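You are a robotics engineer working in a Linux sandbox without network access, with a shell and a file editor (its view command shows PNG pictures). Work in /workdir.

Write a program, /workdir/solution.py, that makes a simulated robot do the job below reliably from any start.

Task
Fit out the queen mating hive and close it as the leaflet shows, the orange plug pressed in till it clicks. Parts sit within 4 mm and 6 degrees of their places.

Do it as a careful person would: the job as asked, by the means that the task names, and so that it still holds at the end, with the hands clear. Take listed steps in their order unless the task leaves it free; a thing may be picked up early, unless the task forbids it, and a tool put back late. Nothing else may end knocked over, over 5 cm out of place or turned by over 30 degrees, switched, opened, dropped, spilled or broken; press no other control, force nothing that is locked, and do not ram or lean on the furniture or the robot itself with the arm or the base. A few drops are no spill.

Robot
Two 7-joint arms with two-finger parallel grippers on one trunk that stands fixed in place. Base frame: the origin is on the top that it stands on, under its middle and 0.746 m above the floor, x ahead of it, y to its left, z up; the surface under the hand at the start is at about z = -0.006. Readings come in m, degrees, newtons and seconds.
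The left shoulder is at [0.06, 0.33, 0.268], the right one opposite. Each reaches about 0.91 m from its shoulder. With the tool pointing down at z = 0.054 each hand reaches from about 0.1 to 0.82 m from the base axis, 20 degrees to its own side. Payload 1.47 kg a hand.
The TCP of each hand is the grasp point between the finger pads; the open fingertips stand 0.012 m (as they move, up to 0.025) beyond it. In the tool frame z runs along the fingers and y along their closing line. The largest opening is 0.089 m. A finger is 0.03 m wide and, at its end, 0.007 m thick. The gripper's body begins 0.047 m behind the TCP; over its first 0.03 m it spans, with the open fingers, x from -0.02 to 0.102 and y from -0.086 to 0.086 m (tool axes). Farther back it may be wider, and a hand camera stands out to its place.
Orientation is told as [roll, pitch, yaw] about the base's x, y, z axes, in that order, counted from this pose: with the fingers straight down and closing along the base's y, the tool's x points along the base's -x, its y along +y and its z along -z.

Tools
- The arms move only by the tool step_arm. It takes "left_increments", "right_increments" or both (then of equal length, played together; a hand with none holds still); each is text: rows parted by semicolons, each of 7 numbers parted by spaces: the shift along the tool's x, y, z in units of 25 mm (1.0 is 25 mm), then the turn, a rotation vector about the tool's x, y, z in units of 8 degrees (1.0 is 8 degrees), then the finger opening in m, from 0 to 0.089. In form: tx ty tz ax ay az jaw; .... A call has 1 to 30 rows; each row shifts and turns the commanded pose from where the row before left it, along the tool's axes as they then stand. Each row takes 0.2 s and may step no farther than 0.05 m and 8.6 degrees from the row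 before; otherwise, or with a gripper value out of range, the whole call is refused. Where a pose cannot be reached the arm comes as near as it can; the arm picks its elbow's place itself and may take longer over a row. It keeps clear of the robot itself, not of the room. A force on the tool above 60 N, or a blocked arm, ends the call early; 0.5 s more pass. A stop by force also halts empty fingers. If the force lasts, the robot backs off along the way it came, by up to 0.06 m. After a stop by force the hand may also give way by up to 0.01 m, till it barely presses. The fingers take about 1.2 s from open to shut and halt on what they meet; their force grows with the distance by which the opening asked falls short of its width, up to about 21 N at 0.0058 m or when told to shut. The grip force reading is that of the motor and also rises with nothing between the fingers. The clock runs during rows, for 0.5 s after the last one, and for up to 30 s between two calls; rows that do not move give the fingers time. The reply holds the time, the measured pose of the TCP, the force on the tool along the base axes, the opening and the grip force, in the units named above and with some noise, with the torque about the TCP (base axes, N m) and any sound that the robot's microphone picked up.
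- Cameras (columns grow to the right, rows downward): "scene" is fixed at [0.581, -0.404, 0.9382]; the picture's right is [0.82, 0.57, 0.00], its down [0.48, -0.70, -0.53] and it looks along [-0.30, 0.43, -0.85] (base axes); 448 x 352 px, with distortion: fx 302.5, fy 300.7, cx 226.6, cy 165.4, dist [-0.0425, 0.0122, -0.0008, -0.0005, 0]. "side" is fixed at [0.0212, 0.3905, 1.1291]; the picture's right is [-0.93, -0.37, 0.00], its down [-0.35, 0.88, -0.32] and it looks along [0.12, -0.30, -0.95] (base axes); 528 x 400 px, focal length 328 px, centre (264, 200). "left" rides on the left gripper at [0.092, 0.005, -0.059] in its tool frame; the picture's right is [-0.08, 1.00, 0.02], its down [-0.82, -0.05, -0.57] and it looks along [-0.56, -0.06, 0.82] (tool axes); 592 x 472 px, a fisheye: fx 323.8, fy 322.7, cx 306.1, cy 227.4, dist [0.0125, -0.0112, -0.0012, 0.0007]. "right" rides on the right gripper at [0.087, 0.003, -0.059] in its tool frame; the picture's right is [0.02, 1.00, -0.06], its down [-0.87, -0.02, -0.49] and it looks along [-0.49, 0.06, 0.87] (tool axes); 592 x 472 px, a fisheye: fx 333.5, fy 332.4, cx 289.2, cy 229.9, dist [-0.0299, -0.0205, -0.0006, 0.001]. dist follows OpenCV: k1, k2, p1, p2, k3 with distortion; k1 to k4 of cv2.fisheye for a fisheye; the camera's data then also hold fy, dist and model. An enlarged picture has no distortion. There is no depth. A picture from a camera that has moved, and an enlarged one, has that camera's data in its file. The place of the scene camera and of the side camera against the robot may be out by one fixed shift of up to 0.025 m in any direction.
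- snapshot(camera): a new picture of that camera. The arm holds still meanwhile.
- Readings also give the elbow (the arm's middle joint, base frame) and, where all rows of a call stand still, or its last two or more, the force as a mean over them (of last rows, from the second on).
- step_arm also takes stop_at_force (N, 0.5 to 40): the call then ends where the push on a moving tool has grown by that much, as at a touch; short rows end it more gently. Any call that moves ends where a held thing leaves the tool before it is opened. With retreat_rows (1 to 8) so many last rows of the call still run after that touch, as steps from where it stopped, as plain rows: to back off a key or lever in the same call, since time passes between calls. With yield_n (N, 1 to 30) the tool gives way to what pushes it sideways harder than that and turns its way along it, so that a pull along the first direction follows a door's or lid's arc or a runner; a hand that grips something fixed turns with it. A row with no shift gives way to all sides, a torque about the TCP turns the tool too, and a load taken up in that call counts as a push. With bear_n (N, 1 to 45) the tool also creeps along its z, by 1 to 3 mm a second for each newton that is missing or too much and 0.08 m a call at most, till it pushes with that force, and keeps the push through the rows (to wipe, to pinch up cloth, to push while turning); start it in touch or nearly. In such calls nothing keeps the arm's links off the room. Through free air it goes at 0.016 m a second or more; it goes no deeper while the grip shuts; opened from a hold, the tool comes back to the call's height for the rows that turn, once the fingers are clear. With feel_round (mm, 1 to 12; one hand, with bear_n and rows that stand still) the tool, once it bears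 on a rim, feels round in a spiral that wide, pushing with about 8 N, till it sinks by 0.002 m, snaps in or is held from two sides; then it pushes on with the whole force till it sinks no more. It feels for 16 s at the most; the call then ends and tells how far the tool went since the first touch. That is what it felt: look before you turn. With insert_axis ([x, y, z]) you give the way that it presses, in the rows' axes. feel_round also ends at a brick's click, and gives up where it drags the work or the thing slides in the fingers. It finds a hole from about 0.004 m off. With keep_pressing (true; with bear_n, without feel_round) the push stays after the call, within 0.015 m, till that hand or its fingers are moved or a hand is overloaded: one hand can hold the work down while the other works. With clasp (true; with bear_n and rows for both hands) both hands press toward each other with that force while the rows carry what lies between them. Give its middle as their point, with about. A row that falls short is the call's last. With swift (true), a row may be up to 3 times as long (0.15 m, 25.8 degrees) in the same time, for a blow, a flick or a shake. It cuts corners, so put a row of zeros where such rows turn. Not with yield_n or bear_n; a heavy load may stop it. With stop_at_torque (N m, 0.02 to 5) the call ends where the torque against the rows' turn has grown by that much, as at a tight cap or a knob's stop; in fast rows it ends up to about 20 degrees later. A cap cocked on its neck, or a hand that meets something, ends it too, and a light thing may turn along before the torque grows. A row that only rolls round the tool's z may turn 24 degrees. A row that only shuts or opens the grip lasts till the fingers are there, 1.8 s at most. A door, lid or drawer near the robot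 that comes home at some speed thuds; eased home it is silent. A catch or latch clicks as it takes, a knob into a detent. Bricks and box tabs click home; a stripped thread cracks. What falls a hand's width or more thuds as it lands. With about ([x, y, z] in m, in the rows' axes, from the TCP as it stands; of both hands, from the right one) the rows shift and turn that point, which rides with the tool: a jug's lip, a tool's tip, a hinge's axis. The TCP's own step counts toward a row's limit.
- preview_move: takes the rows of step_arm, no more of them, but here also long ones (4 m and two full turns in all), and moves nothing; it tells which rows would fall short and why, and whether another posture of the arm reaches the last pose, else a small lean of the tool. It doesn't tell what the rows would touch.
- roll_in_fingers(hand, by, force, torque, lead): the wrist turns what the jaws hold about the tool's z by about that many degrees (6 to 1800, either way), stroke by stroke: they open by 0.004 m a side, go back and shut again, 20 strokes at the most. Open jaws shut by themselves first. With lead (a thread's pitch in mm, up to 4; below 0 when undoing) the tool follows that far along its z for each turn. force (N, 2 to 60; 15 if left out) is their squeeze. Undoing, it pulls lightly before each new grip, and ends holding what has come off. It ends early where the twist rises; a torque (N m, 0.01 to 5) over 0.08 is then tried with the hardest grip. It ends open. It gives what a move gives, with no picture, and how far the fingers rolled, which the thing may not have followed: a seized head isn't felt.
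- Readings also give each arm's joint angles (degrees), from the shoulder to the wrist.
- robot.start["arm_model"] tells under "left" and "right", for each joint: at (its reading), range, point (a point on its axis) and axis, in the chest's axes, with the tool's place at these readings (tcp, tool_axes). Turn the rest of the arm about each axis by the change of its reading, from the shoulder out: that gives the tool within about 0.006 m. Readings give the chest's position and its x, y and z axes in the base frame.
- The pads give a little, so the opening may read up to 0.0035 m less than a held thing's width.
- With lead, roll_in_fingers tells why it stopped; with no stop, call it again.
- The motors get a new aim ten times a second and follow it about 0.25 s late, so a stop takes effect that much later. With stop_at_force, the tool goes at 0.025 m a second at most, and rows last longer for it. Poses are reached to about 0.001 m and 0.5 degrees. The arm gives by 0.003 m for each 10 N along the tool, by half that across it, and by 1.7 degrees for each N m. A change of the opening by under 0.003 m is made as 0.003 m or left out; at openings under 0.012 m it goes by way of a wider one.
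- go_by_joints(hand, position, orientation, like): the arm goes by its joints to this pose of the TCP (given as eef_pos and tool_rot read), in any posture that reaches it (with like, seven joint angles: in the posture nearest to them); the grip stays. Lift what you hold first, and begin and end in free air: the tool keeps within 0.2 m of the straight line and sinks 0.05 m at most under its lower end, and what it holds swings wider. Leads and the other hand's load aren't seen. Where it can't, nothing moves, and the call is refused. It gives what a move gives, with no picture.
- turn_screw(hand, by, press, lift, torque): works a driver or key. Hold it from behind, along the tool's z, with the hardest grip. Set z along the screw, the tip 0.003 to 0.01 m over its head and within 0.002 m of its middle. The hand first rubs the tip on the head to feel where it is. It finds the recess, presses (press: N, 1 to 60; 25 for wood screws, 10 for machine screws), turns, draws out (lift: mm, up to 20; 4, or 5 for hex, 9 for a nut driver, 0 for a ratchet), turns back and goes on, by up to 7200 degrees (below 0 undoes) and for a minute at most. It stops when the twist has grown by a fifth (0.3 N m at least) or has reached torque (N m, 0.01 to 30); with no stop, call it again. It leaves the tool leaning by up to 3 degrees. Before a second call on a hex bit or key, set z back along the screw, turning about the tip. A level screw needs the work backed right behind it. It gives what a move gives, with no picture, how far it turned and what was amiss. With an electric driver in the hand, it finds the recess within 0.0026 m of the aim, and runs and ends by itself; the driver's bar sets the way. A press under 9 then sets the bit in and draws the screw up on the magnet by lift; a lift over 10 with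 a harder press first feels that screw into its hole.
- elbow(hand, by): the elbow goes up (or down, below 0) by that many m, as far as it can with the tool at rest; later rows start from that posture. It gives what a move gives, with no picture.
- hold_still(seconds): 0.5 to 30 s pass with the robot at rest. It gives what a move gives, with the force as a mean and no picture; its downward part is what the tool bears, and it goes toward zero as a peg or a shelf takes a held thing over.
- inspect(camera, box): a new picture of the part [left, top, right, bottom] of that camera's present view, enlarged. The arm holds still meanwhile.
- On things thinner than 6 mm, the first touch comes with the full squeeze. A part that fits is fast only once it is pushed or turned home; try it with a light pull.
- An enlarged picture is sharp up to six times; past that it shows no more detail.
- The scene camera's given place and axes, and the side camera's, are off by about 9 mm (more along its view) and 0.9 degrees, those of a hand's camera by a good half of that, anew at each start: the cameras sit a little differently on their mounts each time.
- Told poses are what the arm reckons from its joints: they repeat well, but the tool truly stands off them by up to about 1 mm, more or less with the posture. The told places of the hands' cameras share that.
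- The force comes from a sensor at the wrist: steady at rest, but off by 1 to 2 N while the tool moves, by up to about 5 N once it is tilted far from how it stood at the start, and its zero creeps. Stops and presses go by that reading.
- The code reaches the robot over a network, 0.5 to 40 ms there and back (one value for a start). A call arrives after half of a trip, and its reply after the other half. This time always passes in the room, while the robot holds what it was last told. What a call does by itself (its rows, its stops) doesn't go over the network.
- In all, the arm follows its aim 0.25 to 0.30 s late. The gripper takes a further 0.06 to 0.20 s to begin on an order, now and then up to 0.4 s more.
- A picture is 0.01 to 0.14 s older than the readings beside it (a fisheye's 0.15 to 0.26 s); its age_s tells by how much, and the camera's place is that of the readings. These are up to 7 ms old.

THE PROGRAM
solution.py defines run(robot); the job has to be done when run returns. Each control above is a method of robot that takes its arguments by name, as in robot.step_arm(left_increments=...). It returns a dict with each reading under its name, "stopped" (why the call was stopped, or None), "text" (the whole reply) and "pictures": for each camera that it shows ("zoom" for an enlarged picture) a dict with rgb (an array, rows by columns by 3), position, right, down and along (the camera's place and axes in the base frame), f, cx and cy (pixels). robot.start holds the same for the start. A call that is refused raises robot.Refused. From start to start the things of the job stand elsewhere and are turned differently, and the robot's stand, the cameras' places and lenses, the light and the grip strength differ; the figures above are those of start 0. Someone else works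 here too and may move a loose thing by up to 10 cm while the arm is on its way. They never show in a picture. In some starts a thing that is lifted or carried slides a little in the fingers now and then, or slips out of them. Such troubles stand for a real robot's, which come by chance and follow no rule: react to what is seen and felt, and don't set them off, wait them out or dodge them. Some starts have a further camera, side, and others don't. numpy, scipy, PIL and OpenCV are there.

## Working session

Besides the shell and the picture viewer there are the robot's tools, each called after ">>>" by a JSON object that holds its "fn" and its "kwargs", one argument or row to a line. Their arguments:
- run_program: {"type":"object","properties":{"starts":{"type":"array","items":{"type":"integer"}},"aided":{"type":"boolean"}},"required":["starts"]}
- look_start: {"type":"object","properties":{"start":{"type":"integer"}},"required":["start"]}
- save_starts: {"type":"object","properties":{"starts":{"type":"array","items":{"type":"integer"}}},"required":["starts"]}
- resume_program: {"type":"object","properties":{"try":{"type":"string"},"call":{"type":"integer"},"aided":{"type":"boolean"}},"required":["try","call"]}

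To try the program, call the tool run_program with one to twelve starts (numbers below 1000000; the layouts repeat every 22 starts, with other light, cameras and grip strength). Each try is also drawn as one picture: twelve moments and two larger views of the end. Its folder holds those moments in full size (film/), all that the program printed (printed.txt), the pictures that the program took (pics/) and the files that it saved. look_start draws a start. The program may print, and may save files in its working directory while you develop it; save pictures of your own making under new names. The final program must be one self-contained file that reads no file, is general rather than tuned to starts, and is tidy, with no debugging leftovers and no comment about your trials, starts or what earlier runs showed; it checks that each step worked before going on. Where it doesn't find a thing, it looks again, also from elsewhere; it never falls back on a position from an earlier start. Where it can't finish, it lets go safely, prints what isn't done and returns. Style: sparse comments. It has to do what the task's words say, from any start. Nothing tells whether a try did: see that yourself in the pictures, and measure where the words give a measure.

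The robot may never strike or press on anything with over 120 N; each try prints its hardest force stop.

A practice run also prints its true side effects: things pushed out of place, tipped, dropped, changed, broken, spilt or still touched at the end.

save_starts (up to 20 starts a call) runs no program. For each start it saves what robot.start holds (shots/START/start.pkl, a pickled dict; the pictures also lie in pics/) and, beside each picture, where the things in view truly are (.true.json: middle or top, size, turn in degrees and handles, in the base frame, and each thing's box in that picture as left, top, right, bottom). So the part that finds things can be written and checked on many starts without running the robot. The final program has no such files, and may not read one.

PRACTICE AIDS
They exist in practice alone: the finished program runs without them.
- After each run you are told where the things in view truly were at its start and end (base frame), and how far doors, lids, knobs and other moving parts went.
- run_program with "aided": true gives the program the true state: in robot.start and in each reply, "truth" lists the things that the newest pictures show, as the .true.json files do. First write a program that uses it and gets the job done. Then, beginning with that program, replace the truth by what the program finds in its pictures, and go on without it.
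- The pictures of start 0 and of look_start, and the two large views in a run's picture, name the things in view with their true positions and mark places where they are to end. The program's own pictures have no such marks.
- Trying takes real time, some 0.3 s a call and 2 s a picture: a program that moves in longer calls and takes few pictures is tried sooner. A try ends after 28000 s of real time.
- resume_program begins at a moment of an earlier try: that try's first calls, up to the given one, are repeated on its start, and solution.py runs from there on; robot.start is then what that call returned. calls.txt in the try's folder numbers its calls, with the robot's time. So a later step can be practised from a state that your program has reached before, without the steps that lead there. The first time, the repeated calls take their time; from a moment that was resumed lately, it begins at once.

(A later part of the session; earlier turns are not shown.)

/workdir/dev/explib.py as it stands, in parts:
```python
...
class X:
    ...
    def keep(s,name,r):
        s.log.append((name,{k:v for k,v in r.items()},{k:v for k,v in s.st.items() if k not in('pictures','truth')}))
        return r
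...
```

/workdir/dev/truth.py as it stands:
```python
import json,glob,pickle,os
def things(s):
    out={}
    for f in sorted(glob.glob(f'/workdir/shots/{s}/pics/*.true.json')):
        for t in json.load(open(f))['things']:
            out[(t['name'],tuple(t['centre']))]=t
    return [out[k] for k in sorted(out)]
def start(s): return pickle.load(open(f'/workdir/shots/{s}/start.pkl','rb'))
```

View /workdir/view/a.png

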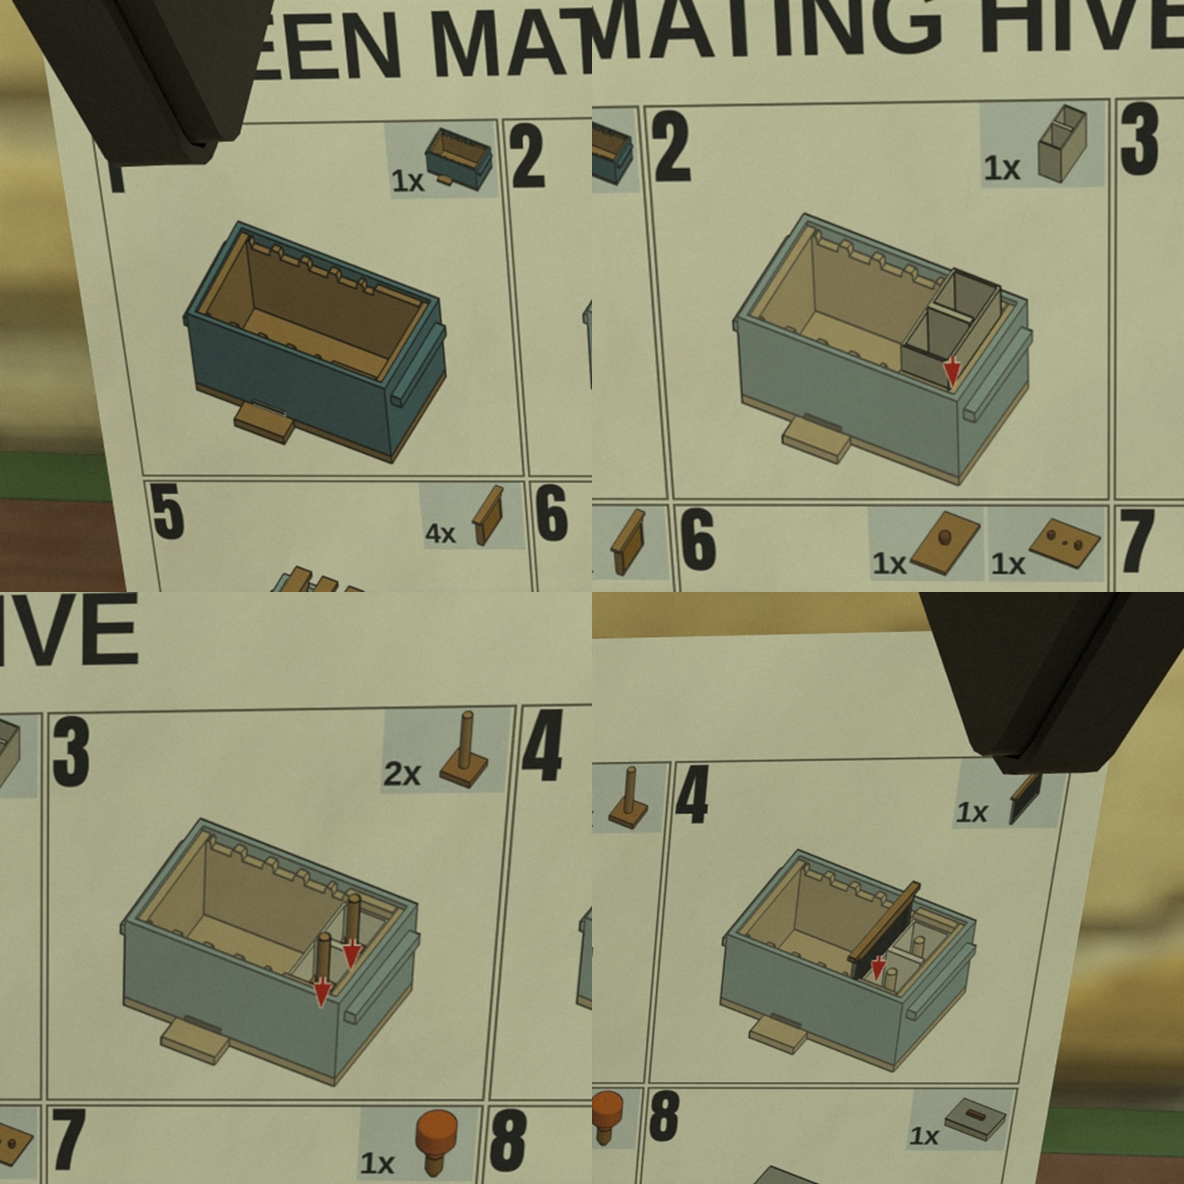

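View /workdir/view/b.png

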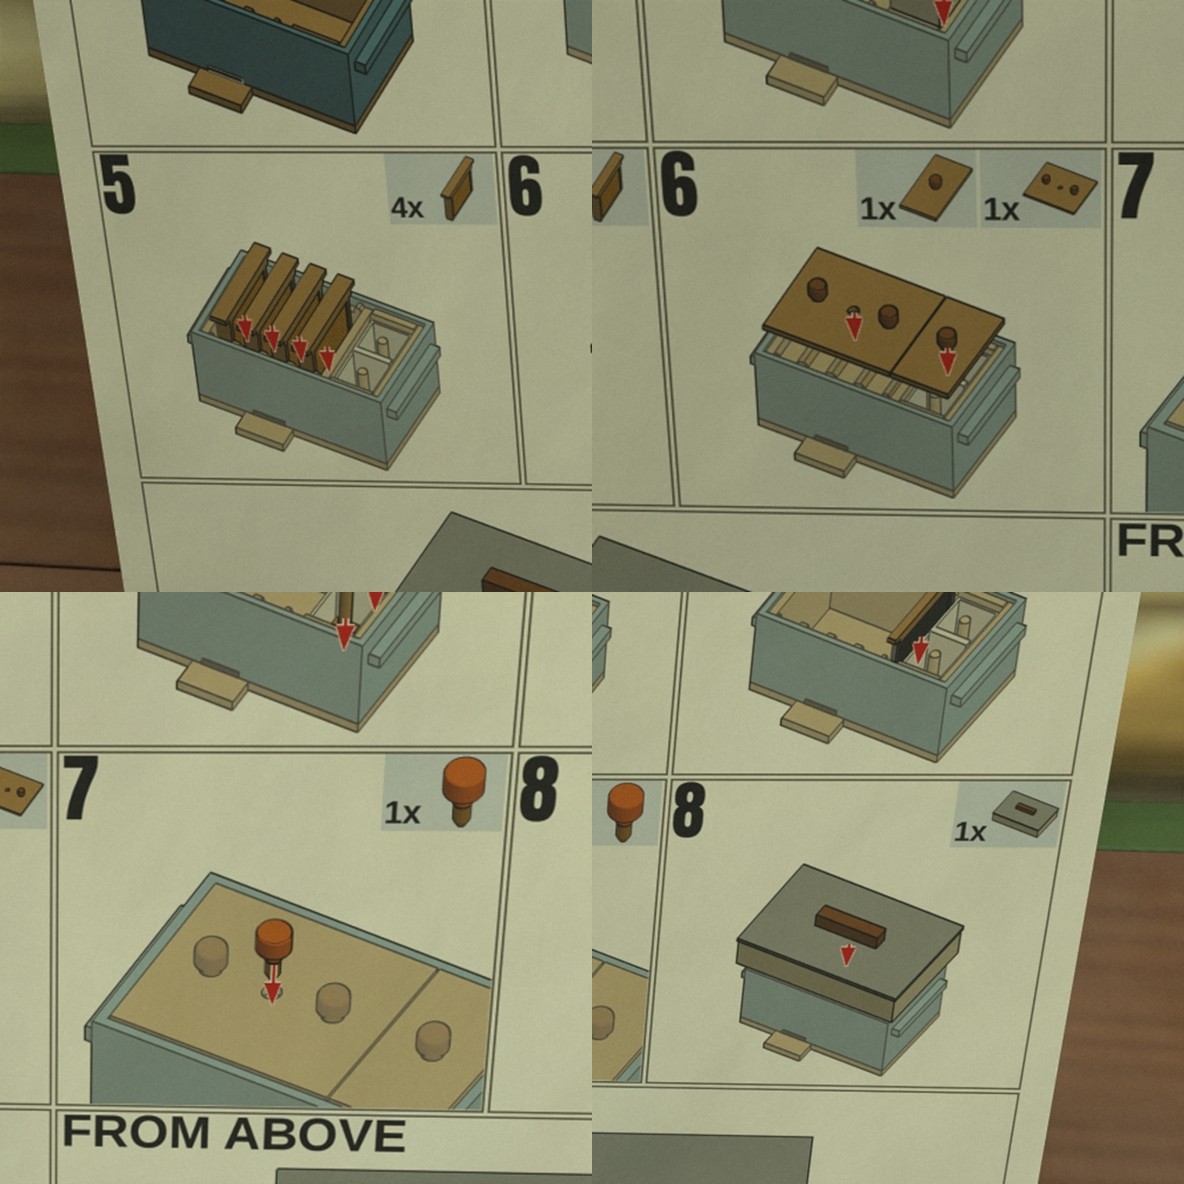

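```bash
cd /workdir/dev; cat > plotlay.py <<'E'
from truth import *
import cv2,numpy as np
tiles=[]
col={'blue':(255,120,0),'comb':(0,140,200),'cork':(0,90,140),'crow':(0,200,200),'fram':(100,100,100),'hive':(60,160,60),'leaf':(0,0,0),'narr':(200,0,200),'oran':(0,0,255),'plug':(140,140,0),'whit':(180,100,100),'wire':(0,0,0)}
for s in range(22):
    im=np.full((330,560,3),255,np.uint8)
    f=lambda x,y:(int(280-y*330),int(300-x*330))
    for sg in(1,-1): cv2.circle(im,f(0.06,0.33*sg),20,(0,0,0),1)
    for t in things(s):
        c=np.array(t['centre'][:2]);a=np.radians(t['yaw']);R=np.array([[np.cos(a),-np.sin(a)],[np.sin(a),np.cos(a)]])
        P=[f(*(c+R@(np.array(t['size'][:2])*np.array(q)/2))) for q in[(1,1),(1,-1),(-1,-1),(-1,1)]]
        cv2.polylines(im,[np.array(P)],True,col[t['name'][:4]],2 if t['name'][:4] in('oran','blue') else 1)
        if t['name'][:4]=='blue': cv2.line(im,f(*c),f(*(c+R@[0.1,0])),col['blue'],1)
    d=start(s)
    cv2.putText(im,str(s)+(' side' if 'side' in d['pictures'] else ''),(5,20),0,0.6,(0,0,0),1)
    cv2.rectangle(im,(0,0),(559,329),(0,0,0),1)
    tiles.append(im)
tiles+= [tiles[0]*0]*2
for k in range(2):
    cv2.imwrite(f'../view/lay{k}.png',np.vstack([np.hstack(tiles[k*12+i*3:k*12+i*3+3]) for i in range(4)]))
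E
python plotlay.py; python -c "
from truth import *
for s in range(40):
    d=start(s); T=things(s)
    g=lambda n:[t for t in T if t['name'].startswith(n)]
    print(s,len(T),list(d['pictures'])[3:],g('blue')[0]['size'],g('blue')[0]['foot_top_z'],[(t['centre'],t['yaw'],t['tilt']) for t in g('orange')+g('plug')],[(t['name'],t['tilt']) for t in T if t['tilt'] and 'plug' not in t['name']])
for s in range(40):
    d=start(s)
    print(s,[(k,v['rgb'].shape[:2],v.get('model'),v['f']) for k,v in d['pictures'].items()],d['pictures']['scene']['position'],d['arm_model']['left']['point'][0])
print(set(t['name'] for s in range(40) for t in things(s)))
"
```

```text
0 16 ['side'] [0.265, 0.18, 0.126] [-0.006, 0.12] [([0.394, 0.194, 0.003], -93.0, 75), ([0.285, 0.185, 0.012], -98.0, 0)] []
1 16 ['side'] [0.274, 0.186, 0.13] [-0.007, 0.124] [([0.543, -0.092, 0.002], 20.0, 75), ([0.29, 0.078, 0.014], -72.0, 90)] []
2 16 ['side'] [0.247, 0.168, 0.117] [0.0, 0.117] [([0.197, 0.046, 0.008], 100.0, 75), ([0.241, 0.192, 0.019], 83.0, 90)] []
3 15 ['side'] [0.282, 0.191, 0.134] [-0.01, 0.124] [([0.12, -0.215, 0.002], 174.0, 91), ([0.216, -0.075, 0.012], -93.0, 90)] []
4 16 ['side'] [0.252, 0.171, 0.12] [-0.005, 0.115] [([0.463, 0.021, 0.003], 161.0, 75), ([0.261, 0.232, 0.012], -121.0, 0)] []
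5 16 ['side'] [0.27, 0.183, 0.128] [0.0, 0.128] [([0.385, 0.262, 0.011], -152.0, 91), ([0.3, 0.257, 0.018], -90.0, 0)] []
6 15 ['side'] [0.279, 0.189, 0.132] [-0.006, 0.126] [([0.164, 0.209, 0.006], 97.0, 91), ([0.229, 0.033, 0.015], -88.0, 90)] []
7 16 ['side'] [0.245, 0.166, 0.117] [-0.01, 0.107] [([0.53, 0.056, 0.001], 138.0, 91), ([0.28, 0.13, 0.009], -48.0, 90)] []
8 15 ['side'] [0.273, 0.185, 0.129] [0.0, 0.129] [([0.193, -0.179, 0.009], 4.0, 75), ([0.268, -0.038, 0.021], 41.0, 90)] []
9 16 ['side'] [0.249, 0.169, 0.118] [-0.004, 0.114] [([0.216, 0.213, 0.007], 169.0, 91), ([0.213, 0.463, 0.013], -85.0, 0)] []
10 15 ['side'] [0.248, 0.168, 0.118] [-0.008, 0.11] [([0.195, 0.244, 0.0], 111.0, 75), ([0.255, 0.287, 0.011], -89.0, 90)] []
11 16 ['side'] [0.263, 0.178, 0.125] [-0.006, 0.119] [([0.197, 0.476, 0.003], 139.0, 75), ([0.225, 0.336, 0.014], -88.0, 90)] []
12 16 ['side'] [0.264, 0.179, 0.125] [-0.006, 0.119] [([0.468, 0.171, 0.003], -126.0, 75), ([0.272, 0.218, 0.012], -76.0, 0)] []
13 16 ['side'] [0.282, 0.191, 0.134] [-0.01, 0.124] [([0.343, 0.273, 0.0], -84.0, 75), ([0.269, 0.324, 0.01], -89.0, 0)] []
14 15 ['side'] [0.273, 0.185, 0.13] [-0.001, 0.129] [([0.531, -0.101, 0.008], -89.0, 75), ([0.268, -0.036, 0.018], -112.0, 0)] []
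15 16 ['side'] [0.251, 0.17, 0.119] [-0.003, 0.116] [([0.124, 0.195, 0.007], 148.0, 91), ([0.304, 0.092, 0.014], -64.0, 0)] []
16 16 ['side'] [0.277, 0.188, 0.132] [-0.002, 0.13] [([0.253, 0.32, 0.01], 49.0, 91), ([0.276, 0.22, 0.017], -81.0, 0)] []
17 16 ['side'] [0.276, 0.187, 0.131] [-0.005, 0.127] [([0.279, 0.205, 0.007], 69.0, 91), ([0.173, 0.19, 0.017], -63.0, 90)] []
18 16 ['side'] [0.27, 0.183, 0.128] [-0.004, 0.124] [([0.494, 0.078, 0.008], 178.0, 91), ([0.258, 0.077, 0.015], -71.0, 0)] []
19 16 ['side'] [0.281, 0.191, 0.134] [-0.002, 0.132] [([0.246, 0.425, 0.01], 58.0, 91), ([0.239, 0.291, 0.02], -147.0, 90)] []
20 16 ['side'] [0.257, 0.175, 0.122] [-0.009, 0.113] [([0.541, 0.319, 0.002], 70.0, 91), ([0.279, 0.475, 0.01], -76.0, 90)] []
21 15 ['side'] [0.27, 0.183, 0.128] [-0.006, 0.122] [([0.155, -0.023, 0.003], 2.0, 75), ([0.274, 0.1, 0.012], -98.0, 0)] [('comb frame', 2), ('comb frame', 2), ('wire queen excluder', 1)]
22 16 ['side'] [0.265, 0.18, 0.126] [-0.006, 0.12] [([0.389, 0.203, 0.005], -162.0, 91), ([0.285, 0.185, 0.012], -98.0, 0)] []
23 16 ['side'] [0.274, 0.186, 0.13] [-0.007, 0.124] [([0.544, -0.092, 0.003], 7.0, 75), ([0.29, 0.078, 0.014], -72.0, 90)] []
24 16 ['side'] [0.247, 0.168, 0.117] [0.0, 0.117] [([0.196, 0.044, 0.01], 169.0, 91), ([0.241, 0.192, 0.019], 83.0, 90)] []
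25 16 ['side'] [0.282, 0.191, 0.134] [-0.01, 0.124] [([0.12, -0.214, 0.002], 174.0, 91), ([0.216, -0.075, 0.012], -93.0, 90)] []
26 16 ['side'] [0.252, 0.171, 0.12] [-0.005, 0.115] [([0.465, 0.023, 0.006], 96.0, 91), ([0.261, 0.232, 0.012], -121.0, 0)] []
27 16 ['side'] [0.27, 0.183, 0.128] [0.0, 0.128] [([0.388, 0.266, 0.011], 42.0, 91), ([0.3, 0.257, 0.018], -90.0, 0)] []
28 16 ['side'] [0.279, 0.189, 0.132] [-0.006, 0.126] [([0.163, 0.206, 0.005], 103.0, 91), ([0.229, 0.033, 0.015], -88.0, 90)] []
29 15 ['side'] [0.245, 0.166, 0.117] [-0.01, 0.107] [([0.535, 0.059, 0.001], 133.0, 91), ([0.28, 0.13, 0.009], -48.0, 90)] []
30 16 ['side'] [0.273, 0.185, 0.129] [0.0, 0.129] [([0.194, -0.181, 0.012], 98.0, 91), ([0.268, -0.038, 0.021], 41.0, 90)] []
31 16 ['side'] [0.249, 0.169, 0.118] [-0.004, 0.114] [([0.218, 0.211, 0.007], -43.0, 91), ([0.213, 0.463, 0.013], -85.0, 0)] []
32 16 ['side'] [0.248, 0.168, 0.118] [-0.008, 0.11] [([0.191, 0.253, 0.001], 117.0, 75), ([0.255, 0.287, 0.011], -89.0, 90)] []
33 16 ['side'] [0.263, 0.178, 0.125] [-0.006, 0.119] [([0.2, 0.464, 0.005], -153.0, 91), ([0.225, 0.336, 0.014], -88.0, 90)] []
34 15 ['side'] [0.264, 0.179, 0.125] [-0.006, 0.119] [([0.47, 0.172, 0.006], 26.0, 91), ([0.272, 0.218, 0.012], -76.0, 0)] []
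35 14 ['side'] [0.282, 0.191, 0.134] [-0.01, 0.124] [([0.338, 0.279, 0.002], -153.0, 91)] []
36 16 ['side'] [0.273, 0.185, 0.13] [-0.001, 0.129] [([0.533, -0.098, 0.01], -20.0, 91), ([0.268, -0.036, 0.018], -112.0, 0)] []
37 16 ['side'] [0.251, 0.17, 0.119] [-0.003, 0.116] [([0.125, 0.196, 0.007], 148.0, 91), ([0.304, 0.092, 0.014], -64.0, 0)] []
38 16 ['side'] [0.277, 0.188, 0.132] [-0.002, 0.13] [([0.253, 0.325, 0.01], 44.0, 91), ([0.276, 0.22, 0.017], -81.0, 0)] []
39 16 ['side'] [0.276, 0.187, 0.131] [-0.005, 0.127] [([0.278, 0.206, 0.007], 69.0, 91), ([0.173, 0.19, 0.017], -63.0, 90)] []
0 [('scene', (352, 448), 'radial', 302.5), ('right', (472, 592), 'fisheye', 333.5), ('left', (472, 592), 'fisheye', 323.8), ('side', (400, 528), None, 327.9)] [ 0.581  -0.404   0.9382] [0.06, 0.33, 0.0]
1 [('scene', (352, 448), 'radial', 318.3), ('right', (472, 592), 'fisheye', 326.2), ('left', (472, 592), 'fisheye', 330.3), ('side', (400, 528), None, 493.9)] [0.1685 0.7383 0.7857] [0.06, 0.33, 0.0]
2 [('scene', (352, 448), 'radial', 288.9), ('right', (472, 592), 'fisheye', 329.4), ('left', (472, 592), 'fisheye', 309.7), ('side', (400, 528), None, 535.3)] [0.6509 0.5873 0.9546] [0.06, 0.33, 0.0]
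3 [('scene', (352, 448), 'radial', 344.7), ('right', (472, 592), 'fisheye', 332.9), ('left', (472, 592), 'fisheye', 332.0), ('side', (400, 528), None, 549.5)] [ 0.3897 -1.099   0.6759] [0.06, 0.33, 0.0]
4 [('scene', (352, 448), 'radial', 473.4), ('right', (472, 592), 'fisheye', 321.9), ('left', (472, 592), 'fisheye', 321.8), ('side', (400, 528), None, 479.1)] [-0.612  -0.7343  1.4636] [0.06, 0.33, 0.0]
5 [('scene', (352, 448), 'radial', 400.2), ('right', (472, 592), 'fisheye', 332.6), ('left', (472, 592), 'fisheye', 335.2), ('side', (400, 528), None, 451.8)] [ 0.1785 -0.765   0.6713] [0.06, 0.33, 0.0]
6 [('scene', (352, 448), 'radial', 450.4), ('right', (472, 592), 'fisheye', 339.0), ('left', (472, 592), 'fisheye', 320.6), ('side', (400, 528), None, 460.5)] [ 0.2761 -1.1294  0.9709] [0.06, 0.33, 0.0]
7 [('scene', (352, 448), 'radial', 215.6), ('right', (472, 592), 'fisheye', 326.2), ('left', (472, 592), 'fisheye', 310.3), ('side', (400, 528), None, 464.3)] [-0.0772 -0.0121  0.7573] [0.06, 0.33, 0.0]
8 [('scene', (352, 448), 'radial', 450.4), ('right', (472, 592), 'fisheye', 319.8), ('left', (472, 592), 'fisheye', 317.1), ('side', (400, 528), None, 549.5)] [ 0.2677 -2.0775  1.3793] [0.06, 0.33, 0.0]
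9 [('scene', (352, 448), 'radial', 309.1), ('right', (472, 592), 'fisheye', 337.5), ('left', (472, 592), 'fisheye', 319.9), ('side', (400, 528), None, 405.2)] [0.7009 0.7858 0.9452] [0.06, 0.33, 0.0]
10 [('scene', (352, 448), 'radial', 350.1), ('right', (472, 592), 'fisheye', 318.9), ('left', (472, 592), 'fisheye', 314.4), ('side', (400, 528), None, 549.5)] [ 0.3175 -0.6798  0.7198] [0.06, 0.33, 0.0]
11 [('scene', (352, 448), 'radial', 217.4), ('right', (472, 592), 'fisheye', 315.1), ('left', (472, 592), 'fisheye', 329.3), ('side', (400, 528), None, 549.5)] [-0.083   0.0321  0.757 ] [0.06, 0.33, 0.0]
12 [('scene', (352, 448), 'radial', 298.2), ('right', (472, 592), 'fisheye', 335.2), ('left', (472, 592), 'fisheye', 338.6), ('side', (400, 528), None, 416.2)] [ 0.7555 -0.6294  0.8021] [0.06, 0.33, 0.0]
13 [('scene', (352, 448), 'radial', 301.7), ('right', (472, 592), 'fisheye', 334.2), ('left', (472, 592), 'fisheye', 311.7), ('side', (400, 528), None, 411.2)] [-0.1404 -0.277   0.9523] [0.06, 0.33, 0.0]
14 [('scene', (352, 448), 'radial', 298.5), ('right', (472, 592), 'fisheye', 335.7), ('left', (472, 592), 'fisheye', 314.1), ('side', (400, 528), None, 329.8)] [0.594  0.4558 0.8739] [0.06, 0.33, 0.0]
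15 [('scene', (352, 448), 'radial', 321.6), ('right', (472, 592), 'fisheye', 326.3), ('left', (472, 592), 'fisheye', 330.7), ('side', (400, 528), None, 549.5)] [ 0.6177 -0.805   0.6612] [0.06, 0.33, 0.0]
16 [('scene', (352, 448), 'radial', 427.5), ('right', (472, 592), 'fisheye', 307.7), ('left', (472, 592), 'fisheye', 335.5), ('side', (400, 528), None, 442.7)] [-0.3718  0.8487  1.1267] [0.06, 0.33, 0.0]
17 [('scene', (352, 448), 'radial', 246.3), ('right', (472, 592), 'fisheye', 311.5), ('left', (472, 592), 'fisheye', 342.4), ('side', (400, 528), None, 449.9)] [-0.0736  0.0012  0.7596] [0.06, 0.33, 0.0]
18 [('scene', (352, 448), 'radial', 328.6), ('right', (472, 592), 'fisheye', 318.1), ('left', (472, 592), 'fisheye', 338.1), ('side', (400, 528), None, 460.2)] [ 0.6515 -0.6551  0.8957] [0.06, 0.33, 0.0]
19 [('scene', (352, 448), 'radial', 372.1), ('right', (472, 592), 'fisheye', 318.4), ('left', (472, 592), 'fisheye', 334.3), ('side', (400, 528), None, 290.1)] [ 0.4786 -0.5751  0.7581] [0.06, 0.33, 0.0]
20 [('scene', (352, 448), 'radial', 299.3), ('right', (472, 592), 'fisheye', 329.0), ('left', (472, 592), 'fisheye', 325.6), ('side', (400, 528), None, 476.6)] [-0.0256  1.0397  0.7588] [0.06, 0.33, 0.0]
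21 [('scene', (352, 448), 'radial', 328.9), ('right', (472, 592), 'fisheye', 327.7), ('left', (472, 592), 'fisheye', 334.2), ('side', (400, 528), None, 549.5)] [0.5547 0.6436 0.8216] [0.06, 0.33, 0.0]
22 [('scene', (352, 448), 'radial', 365.9), ('right', (472, 592), 'fisheye', 316.1), ('left', (472, 592), 'fisheye', 321.1), ('side', (400, 528), None, 549.5)] [ 0.6349 -0.4419  0.8808] [0.06, 0.33, 0.0]
23 [('scene', (352, 448), 'radial', 350.9), ('right', (472, 592), 'fisheye', 319.3), ('left', (472, 592), 'fisheye', 337.3), ('side', (400, 528), None, 549.5)] [0.6558 0.6949 0.7845] [0.06, 0.33, 0.0]
24 [('scene', (352, 448), 'radial', 344.2), ('right', (472, 592), 'fisheye', 318.8), ('left', (472, 592), 'fisheye', 315.0), ('side', (400, 528), None, 549.5)] [ 0.3936 -0.7781  0.76  ] [0.06, 0.33, 0.0]
25 [('scene', (352, 448), 'radial', 329.1), ('right', (472, 592), 'fisheye', 324.0), ('left', (472, 592), 'fisheye', 307.3), ('side', (400, 528), None, 549.5)] [ 0.6096 -0.881   0.8761] [0.06, 0.33, 0.0]
26 [('scene', (352, 448), 'radial', 338.8), ('right', (472, 592), 'fisheye', 329.1), ('left', (472, 592), 'fisheye', 333.0), ('side', (400, 528), None, 549.5)] [ 0.1876 -0.7599  0.7602] [0.06, 0.33, 0.0]
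27 [('scene', (352, 448), 'radial', 424.5), ('right', (472, 592), 'fisheye', 334.8), ('left', (472, 592), 'fisheye', 340.8), ('side', (400, 528), None, 423.9)] [ 0.4995 -0.6848  0.7527] [0.06, 0.33, 0.0]
28 [('scene', (352, 448), 'radial', 446.0), ('right', (472, 592), 'fisheye', 316.2), ('left', (472, 592), 'fisheye', 329.8), ('side', (400, 528), None, 497.2)] [-0.7202 -1.6717  1.3233] [0.06, 0.33, 0.0]
29 [('scene', (352, 448), 'radial', 341.5), ('right', (472, 592), 'fisheye', 324.2), ('left', (472, 592), 'fisheye', 332.6), ('side', (400, 528), None, 511.5)] [0.2002 0.7756 0.7393] [0.06, 0.33, 0.0]
30 [('scene', (352, 448), 'radial', 362.1), ('right', (472, 592), 'fisheye', 303.7), ('left', (472, 592), 'fisheye', 314.3), ('side', (400, 528), None, 549.5)] [ 0.1371 -1.0373  0.6628] [0.06, 0.33, 0.0]
31 [('scene', (352, 448), 'radial', 382.1), ('right', (472, 592), 'fisheye', 308.2), ('left', (472, 592), 'fisheye', 328.9), ('side', (400, 528), None, 549.5)] [-0.1398 -0.2971  0.987 ] [0.06, 0.33, 0.0]
32 [('scene', (352, 448), 'radial', 404.7), ('right', (472, 592), 'fisheye', 316.0), ('left', (472, 592), 'fisheye', 309.7), ('side', (400, 528), None, 349.4)] [ 0.5249 -0.6794  1.2063] [0.06, 0.33, 0.0]
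33 [('scene', (352, 448), 'radial', 422.9), ('right', (472, 592), 'fisheye', 321.9), ('left', (472, 592), 'fisheye', 311.9), ('side', (400, 528), None, 292.5)] [ 0.5201 -0.6393  0.7331] [0.06, 0.33, 0.0]
34 [('scene', (352, 448), 'radial', 357.4), ('right', (472, 592), 'fisheye', 313.0), ('left', (472, 592), 'fisheye', 336.6), ('side', (400, 528), None, 417.8)] [ 0.3777 -0.8351  0.7633] [0.06, 0.33, 0.0]
35 [('scene', (352, 448), 'radial', 361.7), ('right', (472, 592), 'fisheye', 346.0), ('left', (472, 592), 'fisheye', 330.7), ('side', (400, 528), None, 530.4)] [-0.3067 -0.2752  0.9285] [0.06, 0.33, 0.0]
36 [('scene', (352, 448), 'radial', 285.6), ('right', (472, 592), 'fisheye', 327.6), ('left', (472, 592), 'fisheye', 308.2), ('side', (400, 528), None, 476.2)] [ 0.5397 -0.3607  1.1386] [0.06, 0.33, 0.0]
37 [('scene', (352, 448), 'radial', 316.4), ('right', (472, 592), 'fisheye', 326.4), ('left', (472, 592), 'fisheye', 316.4), ('side', (400, 528), None, 549.5)] [0.6722 0.5741 0.8315] [0.06, 0.33, 0.0]
38 [('scene', (352, 448), 'radial', 341.0), ('right', (472, 592), 'fisheye', 307.6), ('left', (472, 592), 'fisheye', 313.4), ('side', (400, 528), None, 308.7)] [ 0.348  -0.7833  0.7216] [0.06, 0.33, 0.0]
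39 [('scene', (352, 448), 'radial', 354.2), ('right', (472, 592), 'fisheye', 318.6), ('left', (472, 592), 'fisheye', 320.4), ('side', (400, 528), None, 408.7)] [ 0.3804 -0.7713  0.7639] [0.06, 0.33, 0.0]
{'crown board', 'hive roof', 'narrow feeder lid', 'cork float', 'leaflet', 'plug block', 'frame stand', 'blue hive box', 'comb frame', 'orange queen cell plug', 'wire queen excluder', 'white syrup feeder'}
```

View /workdir/view/lay0.png

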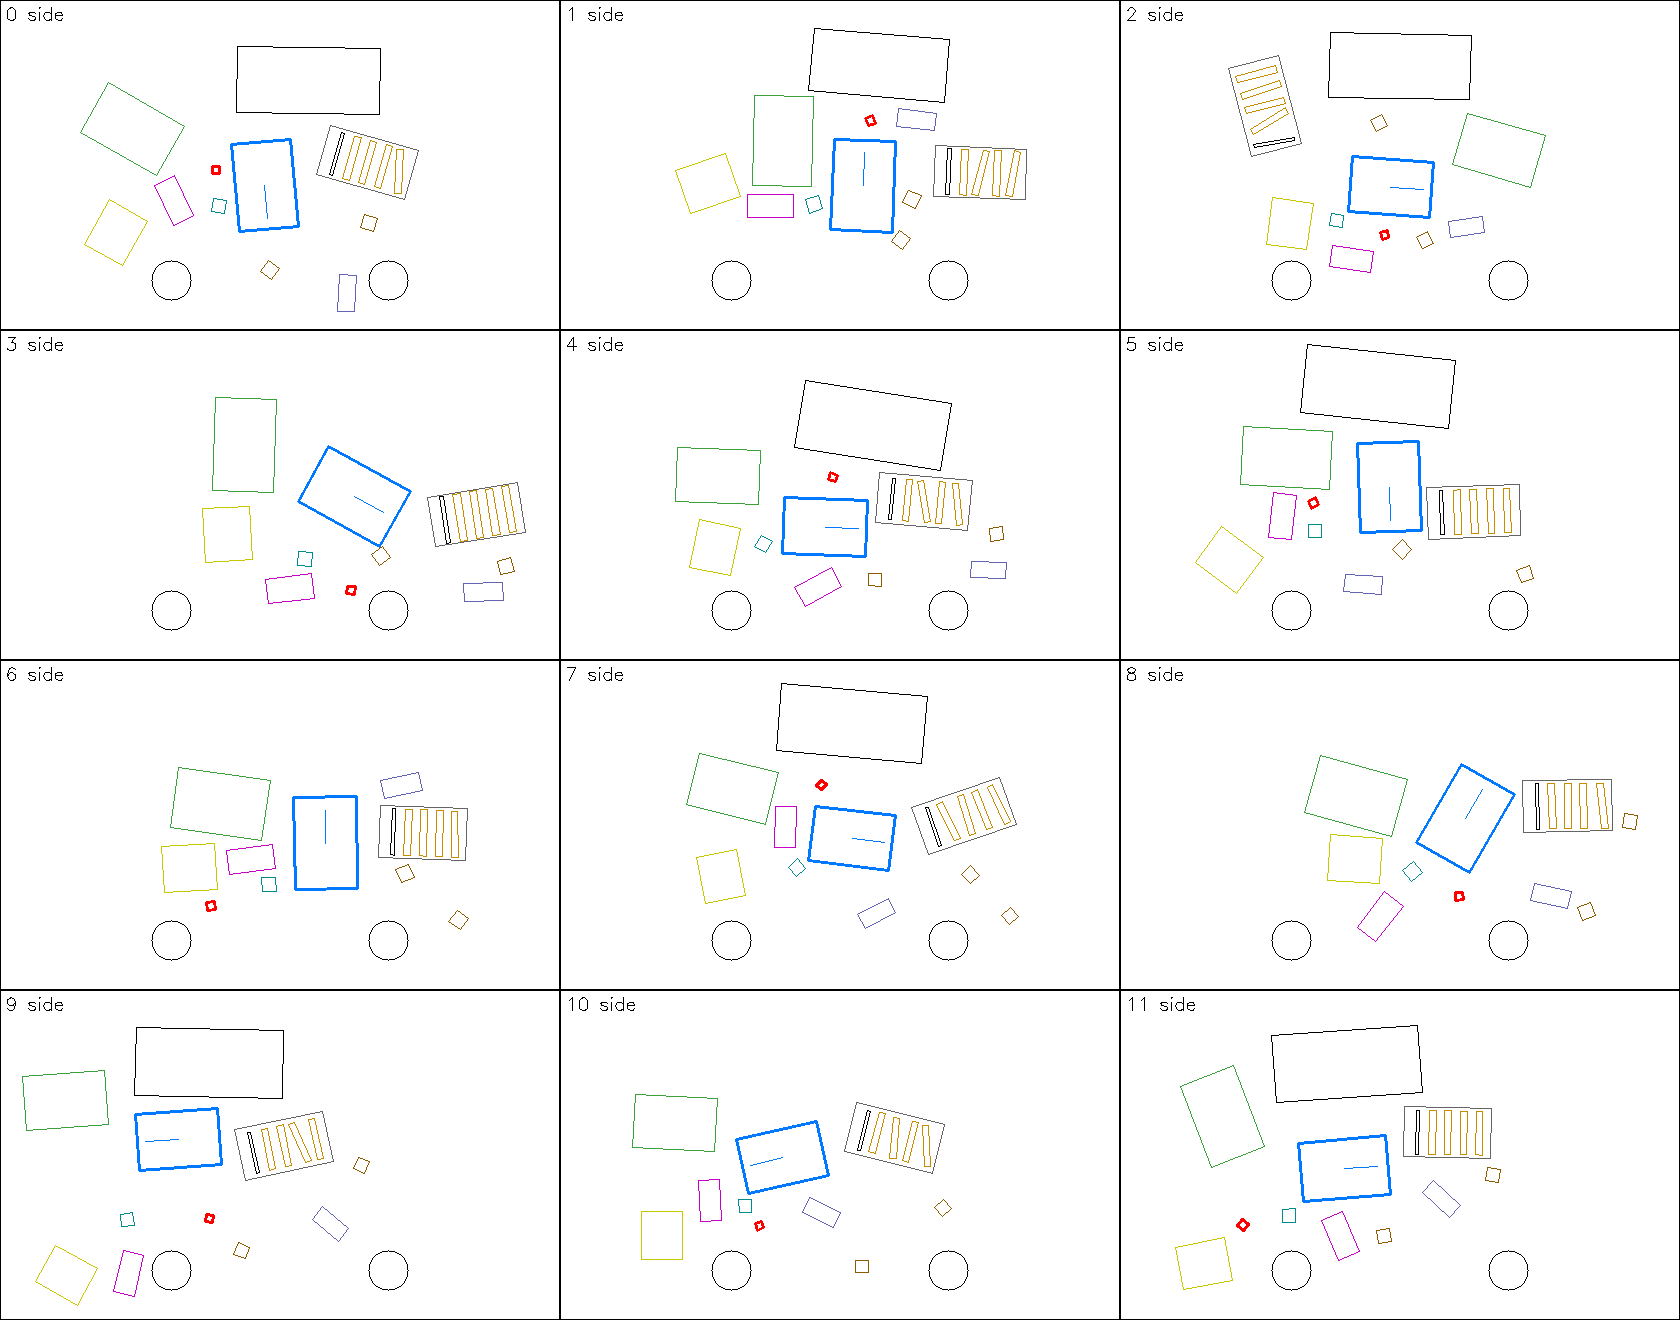

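View /workdir/view/lay1.png

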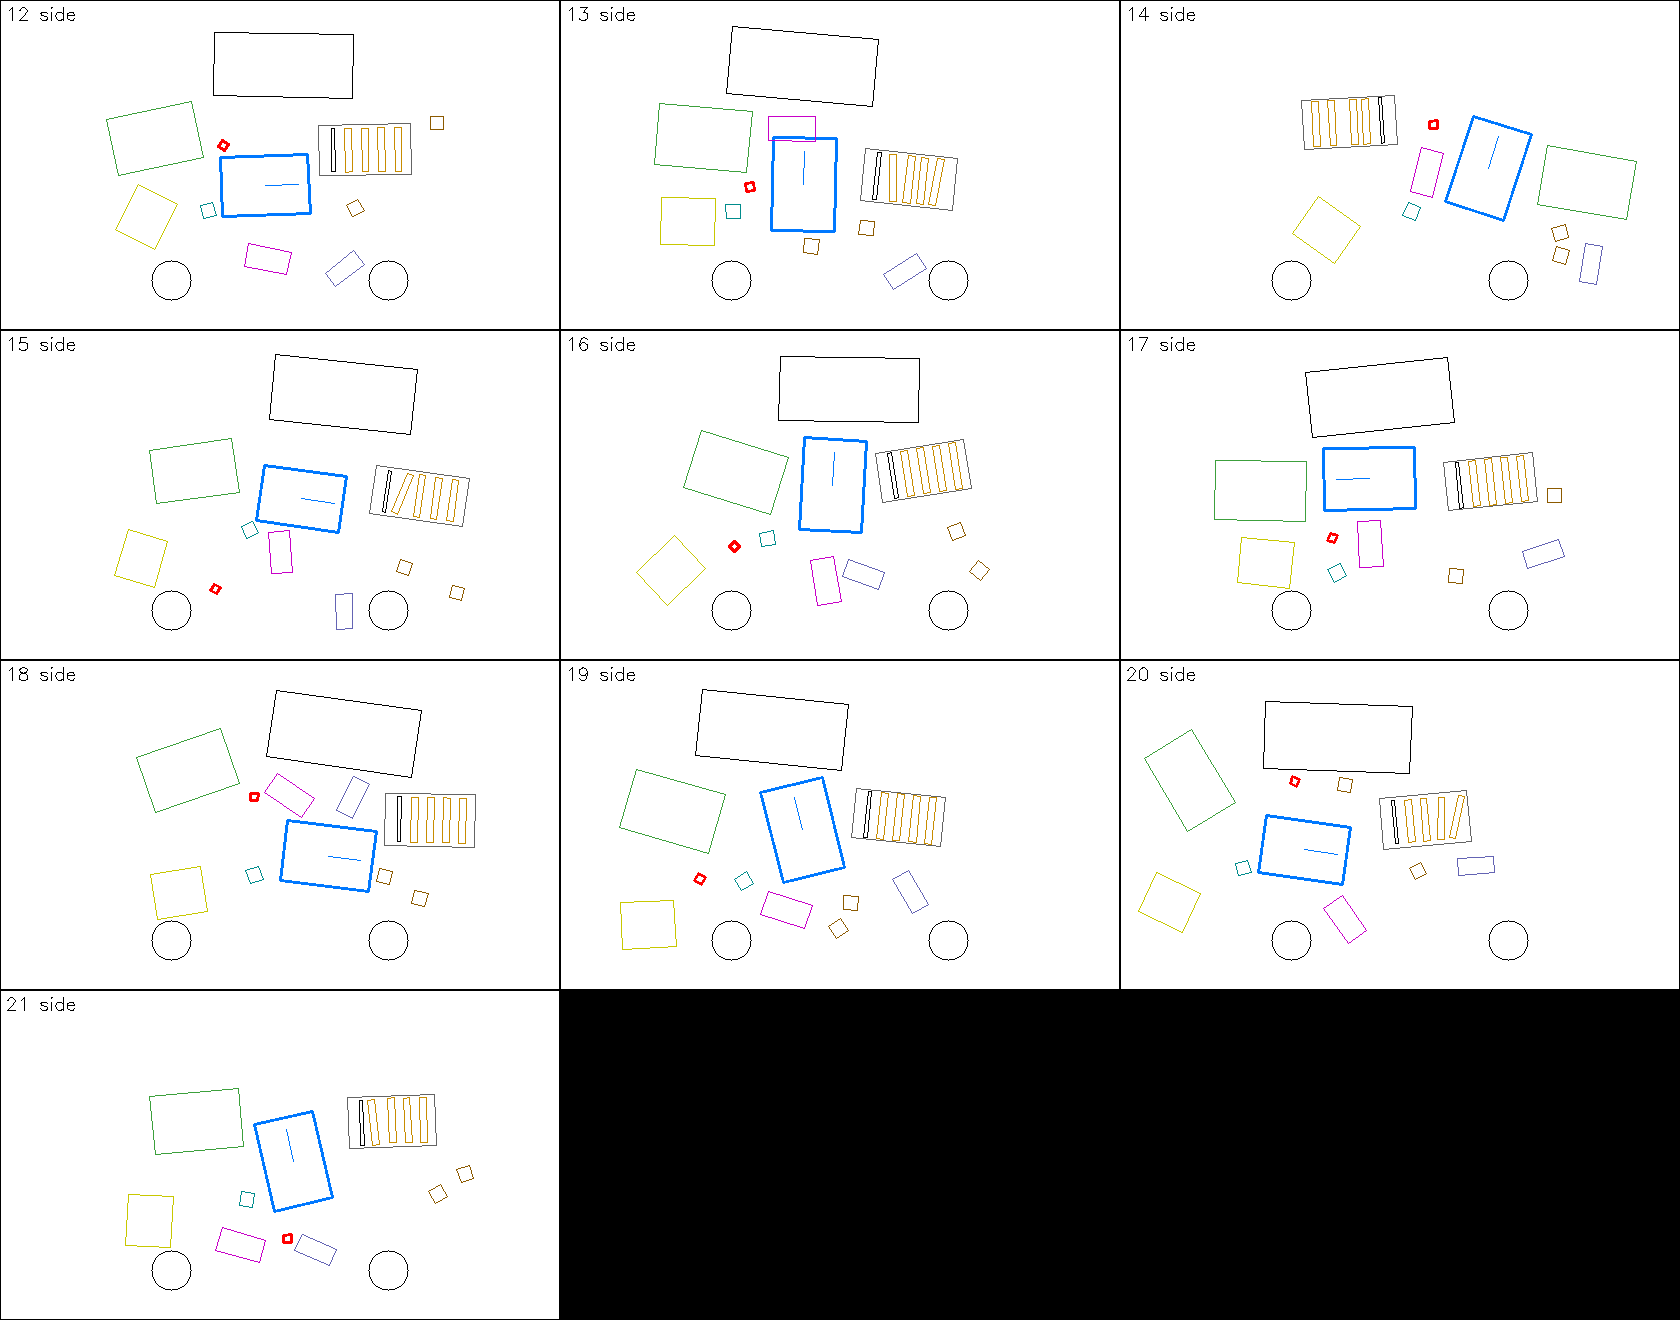

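View /workdir/runs/004_start0/film.png

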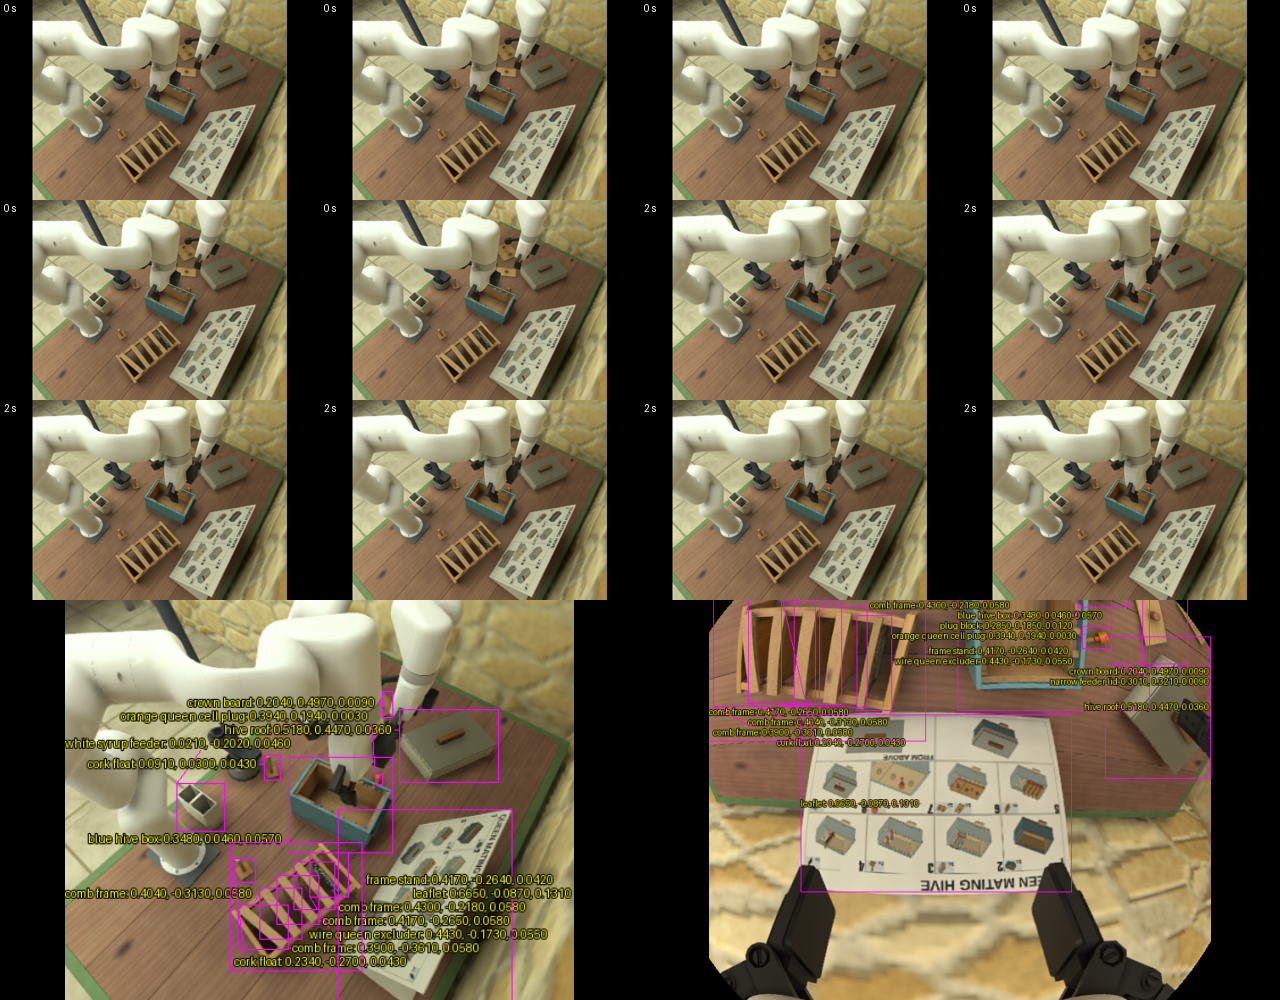

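```bash
cd /workdir/dev; python -c "
from truth import *
import cv2,numpy as np
for cam,k in (('right',0),('side',1)):
    t=[]
    for s in range(24):
        im=cv2.resize(start(s)['pictures'][cam]['rgb'][:,:,::-1],(320,250),interpolation=cv2.INTER_AREA).copy()
        cv2.putText(im,str(s),(5,20),0,0.6,(0,255,255),2); t.append(im)
    cv2.imwrite(f'../view/{\"ab\"[k]}.jpg',np.vstack([np.hstack(t[i*6:i*6+6]) for i in range(4)]))
"
```

```text
(no output)
```

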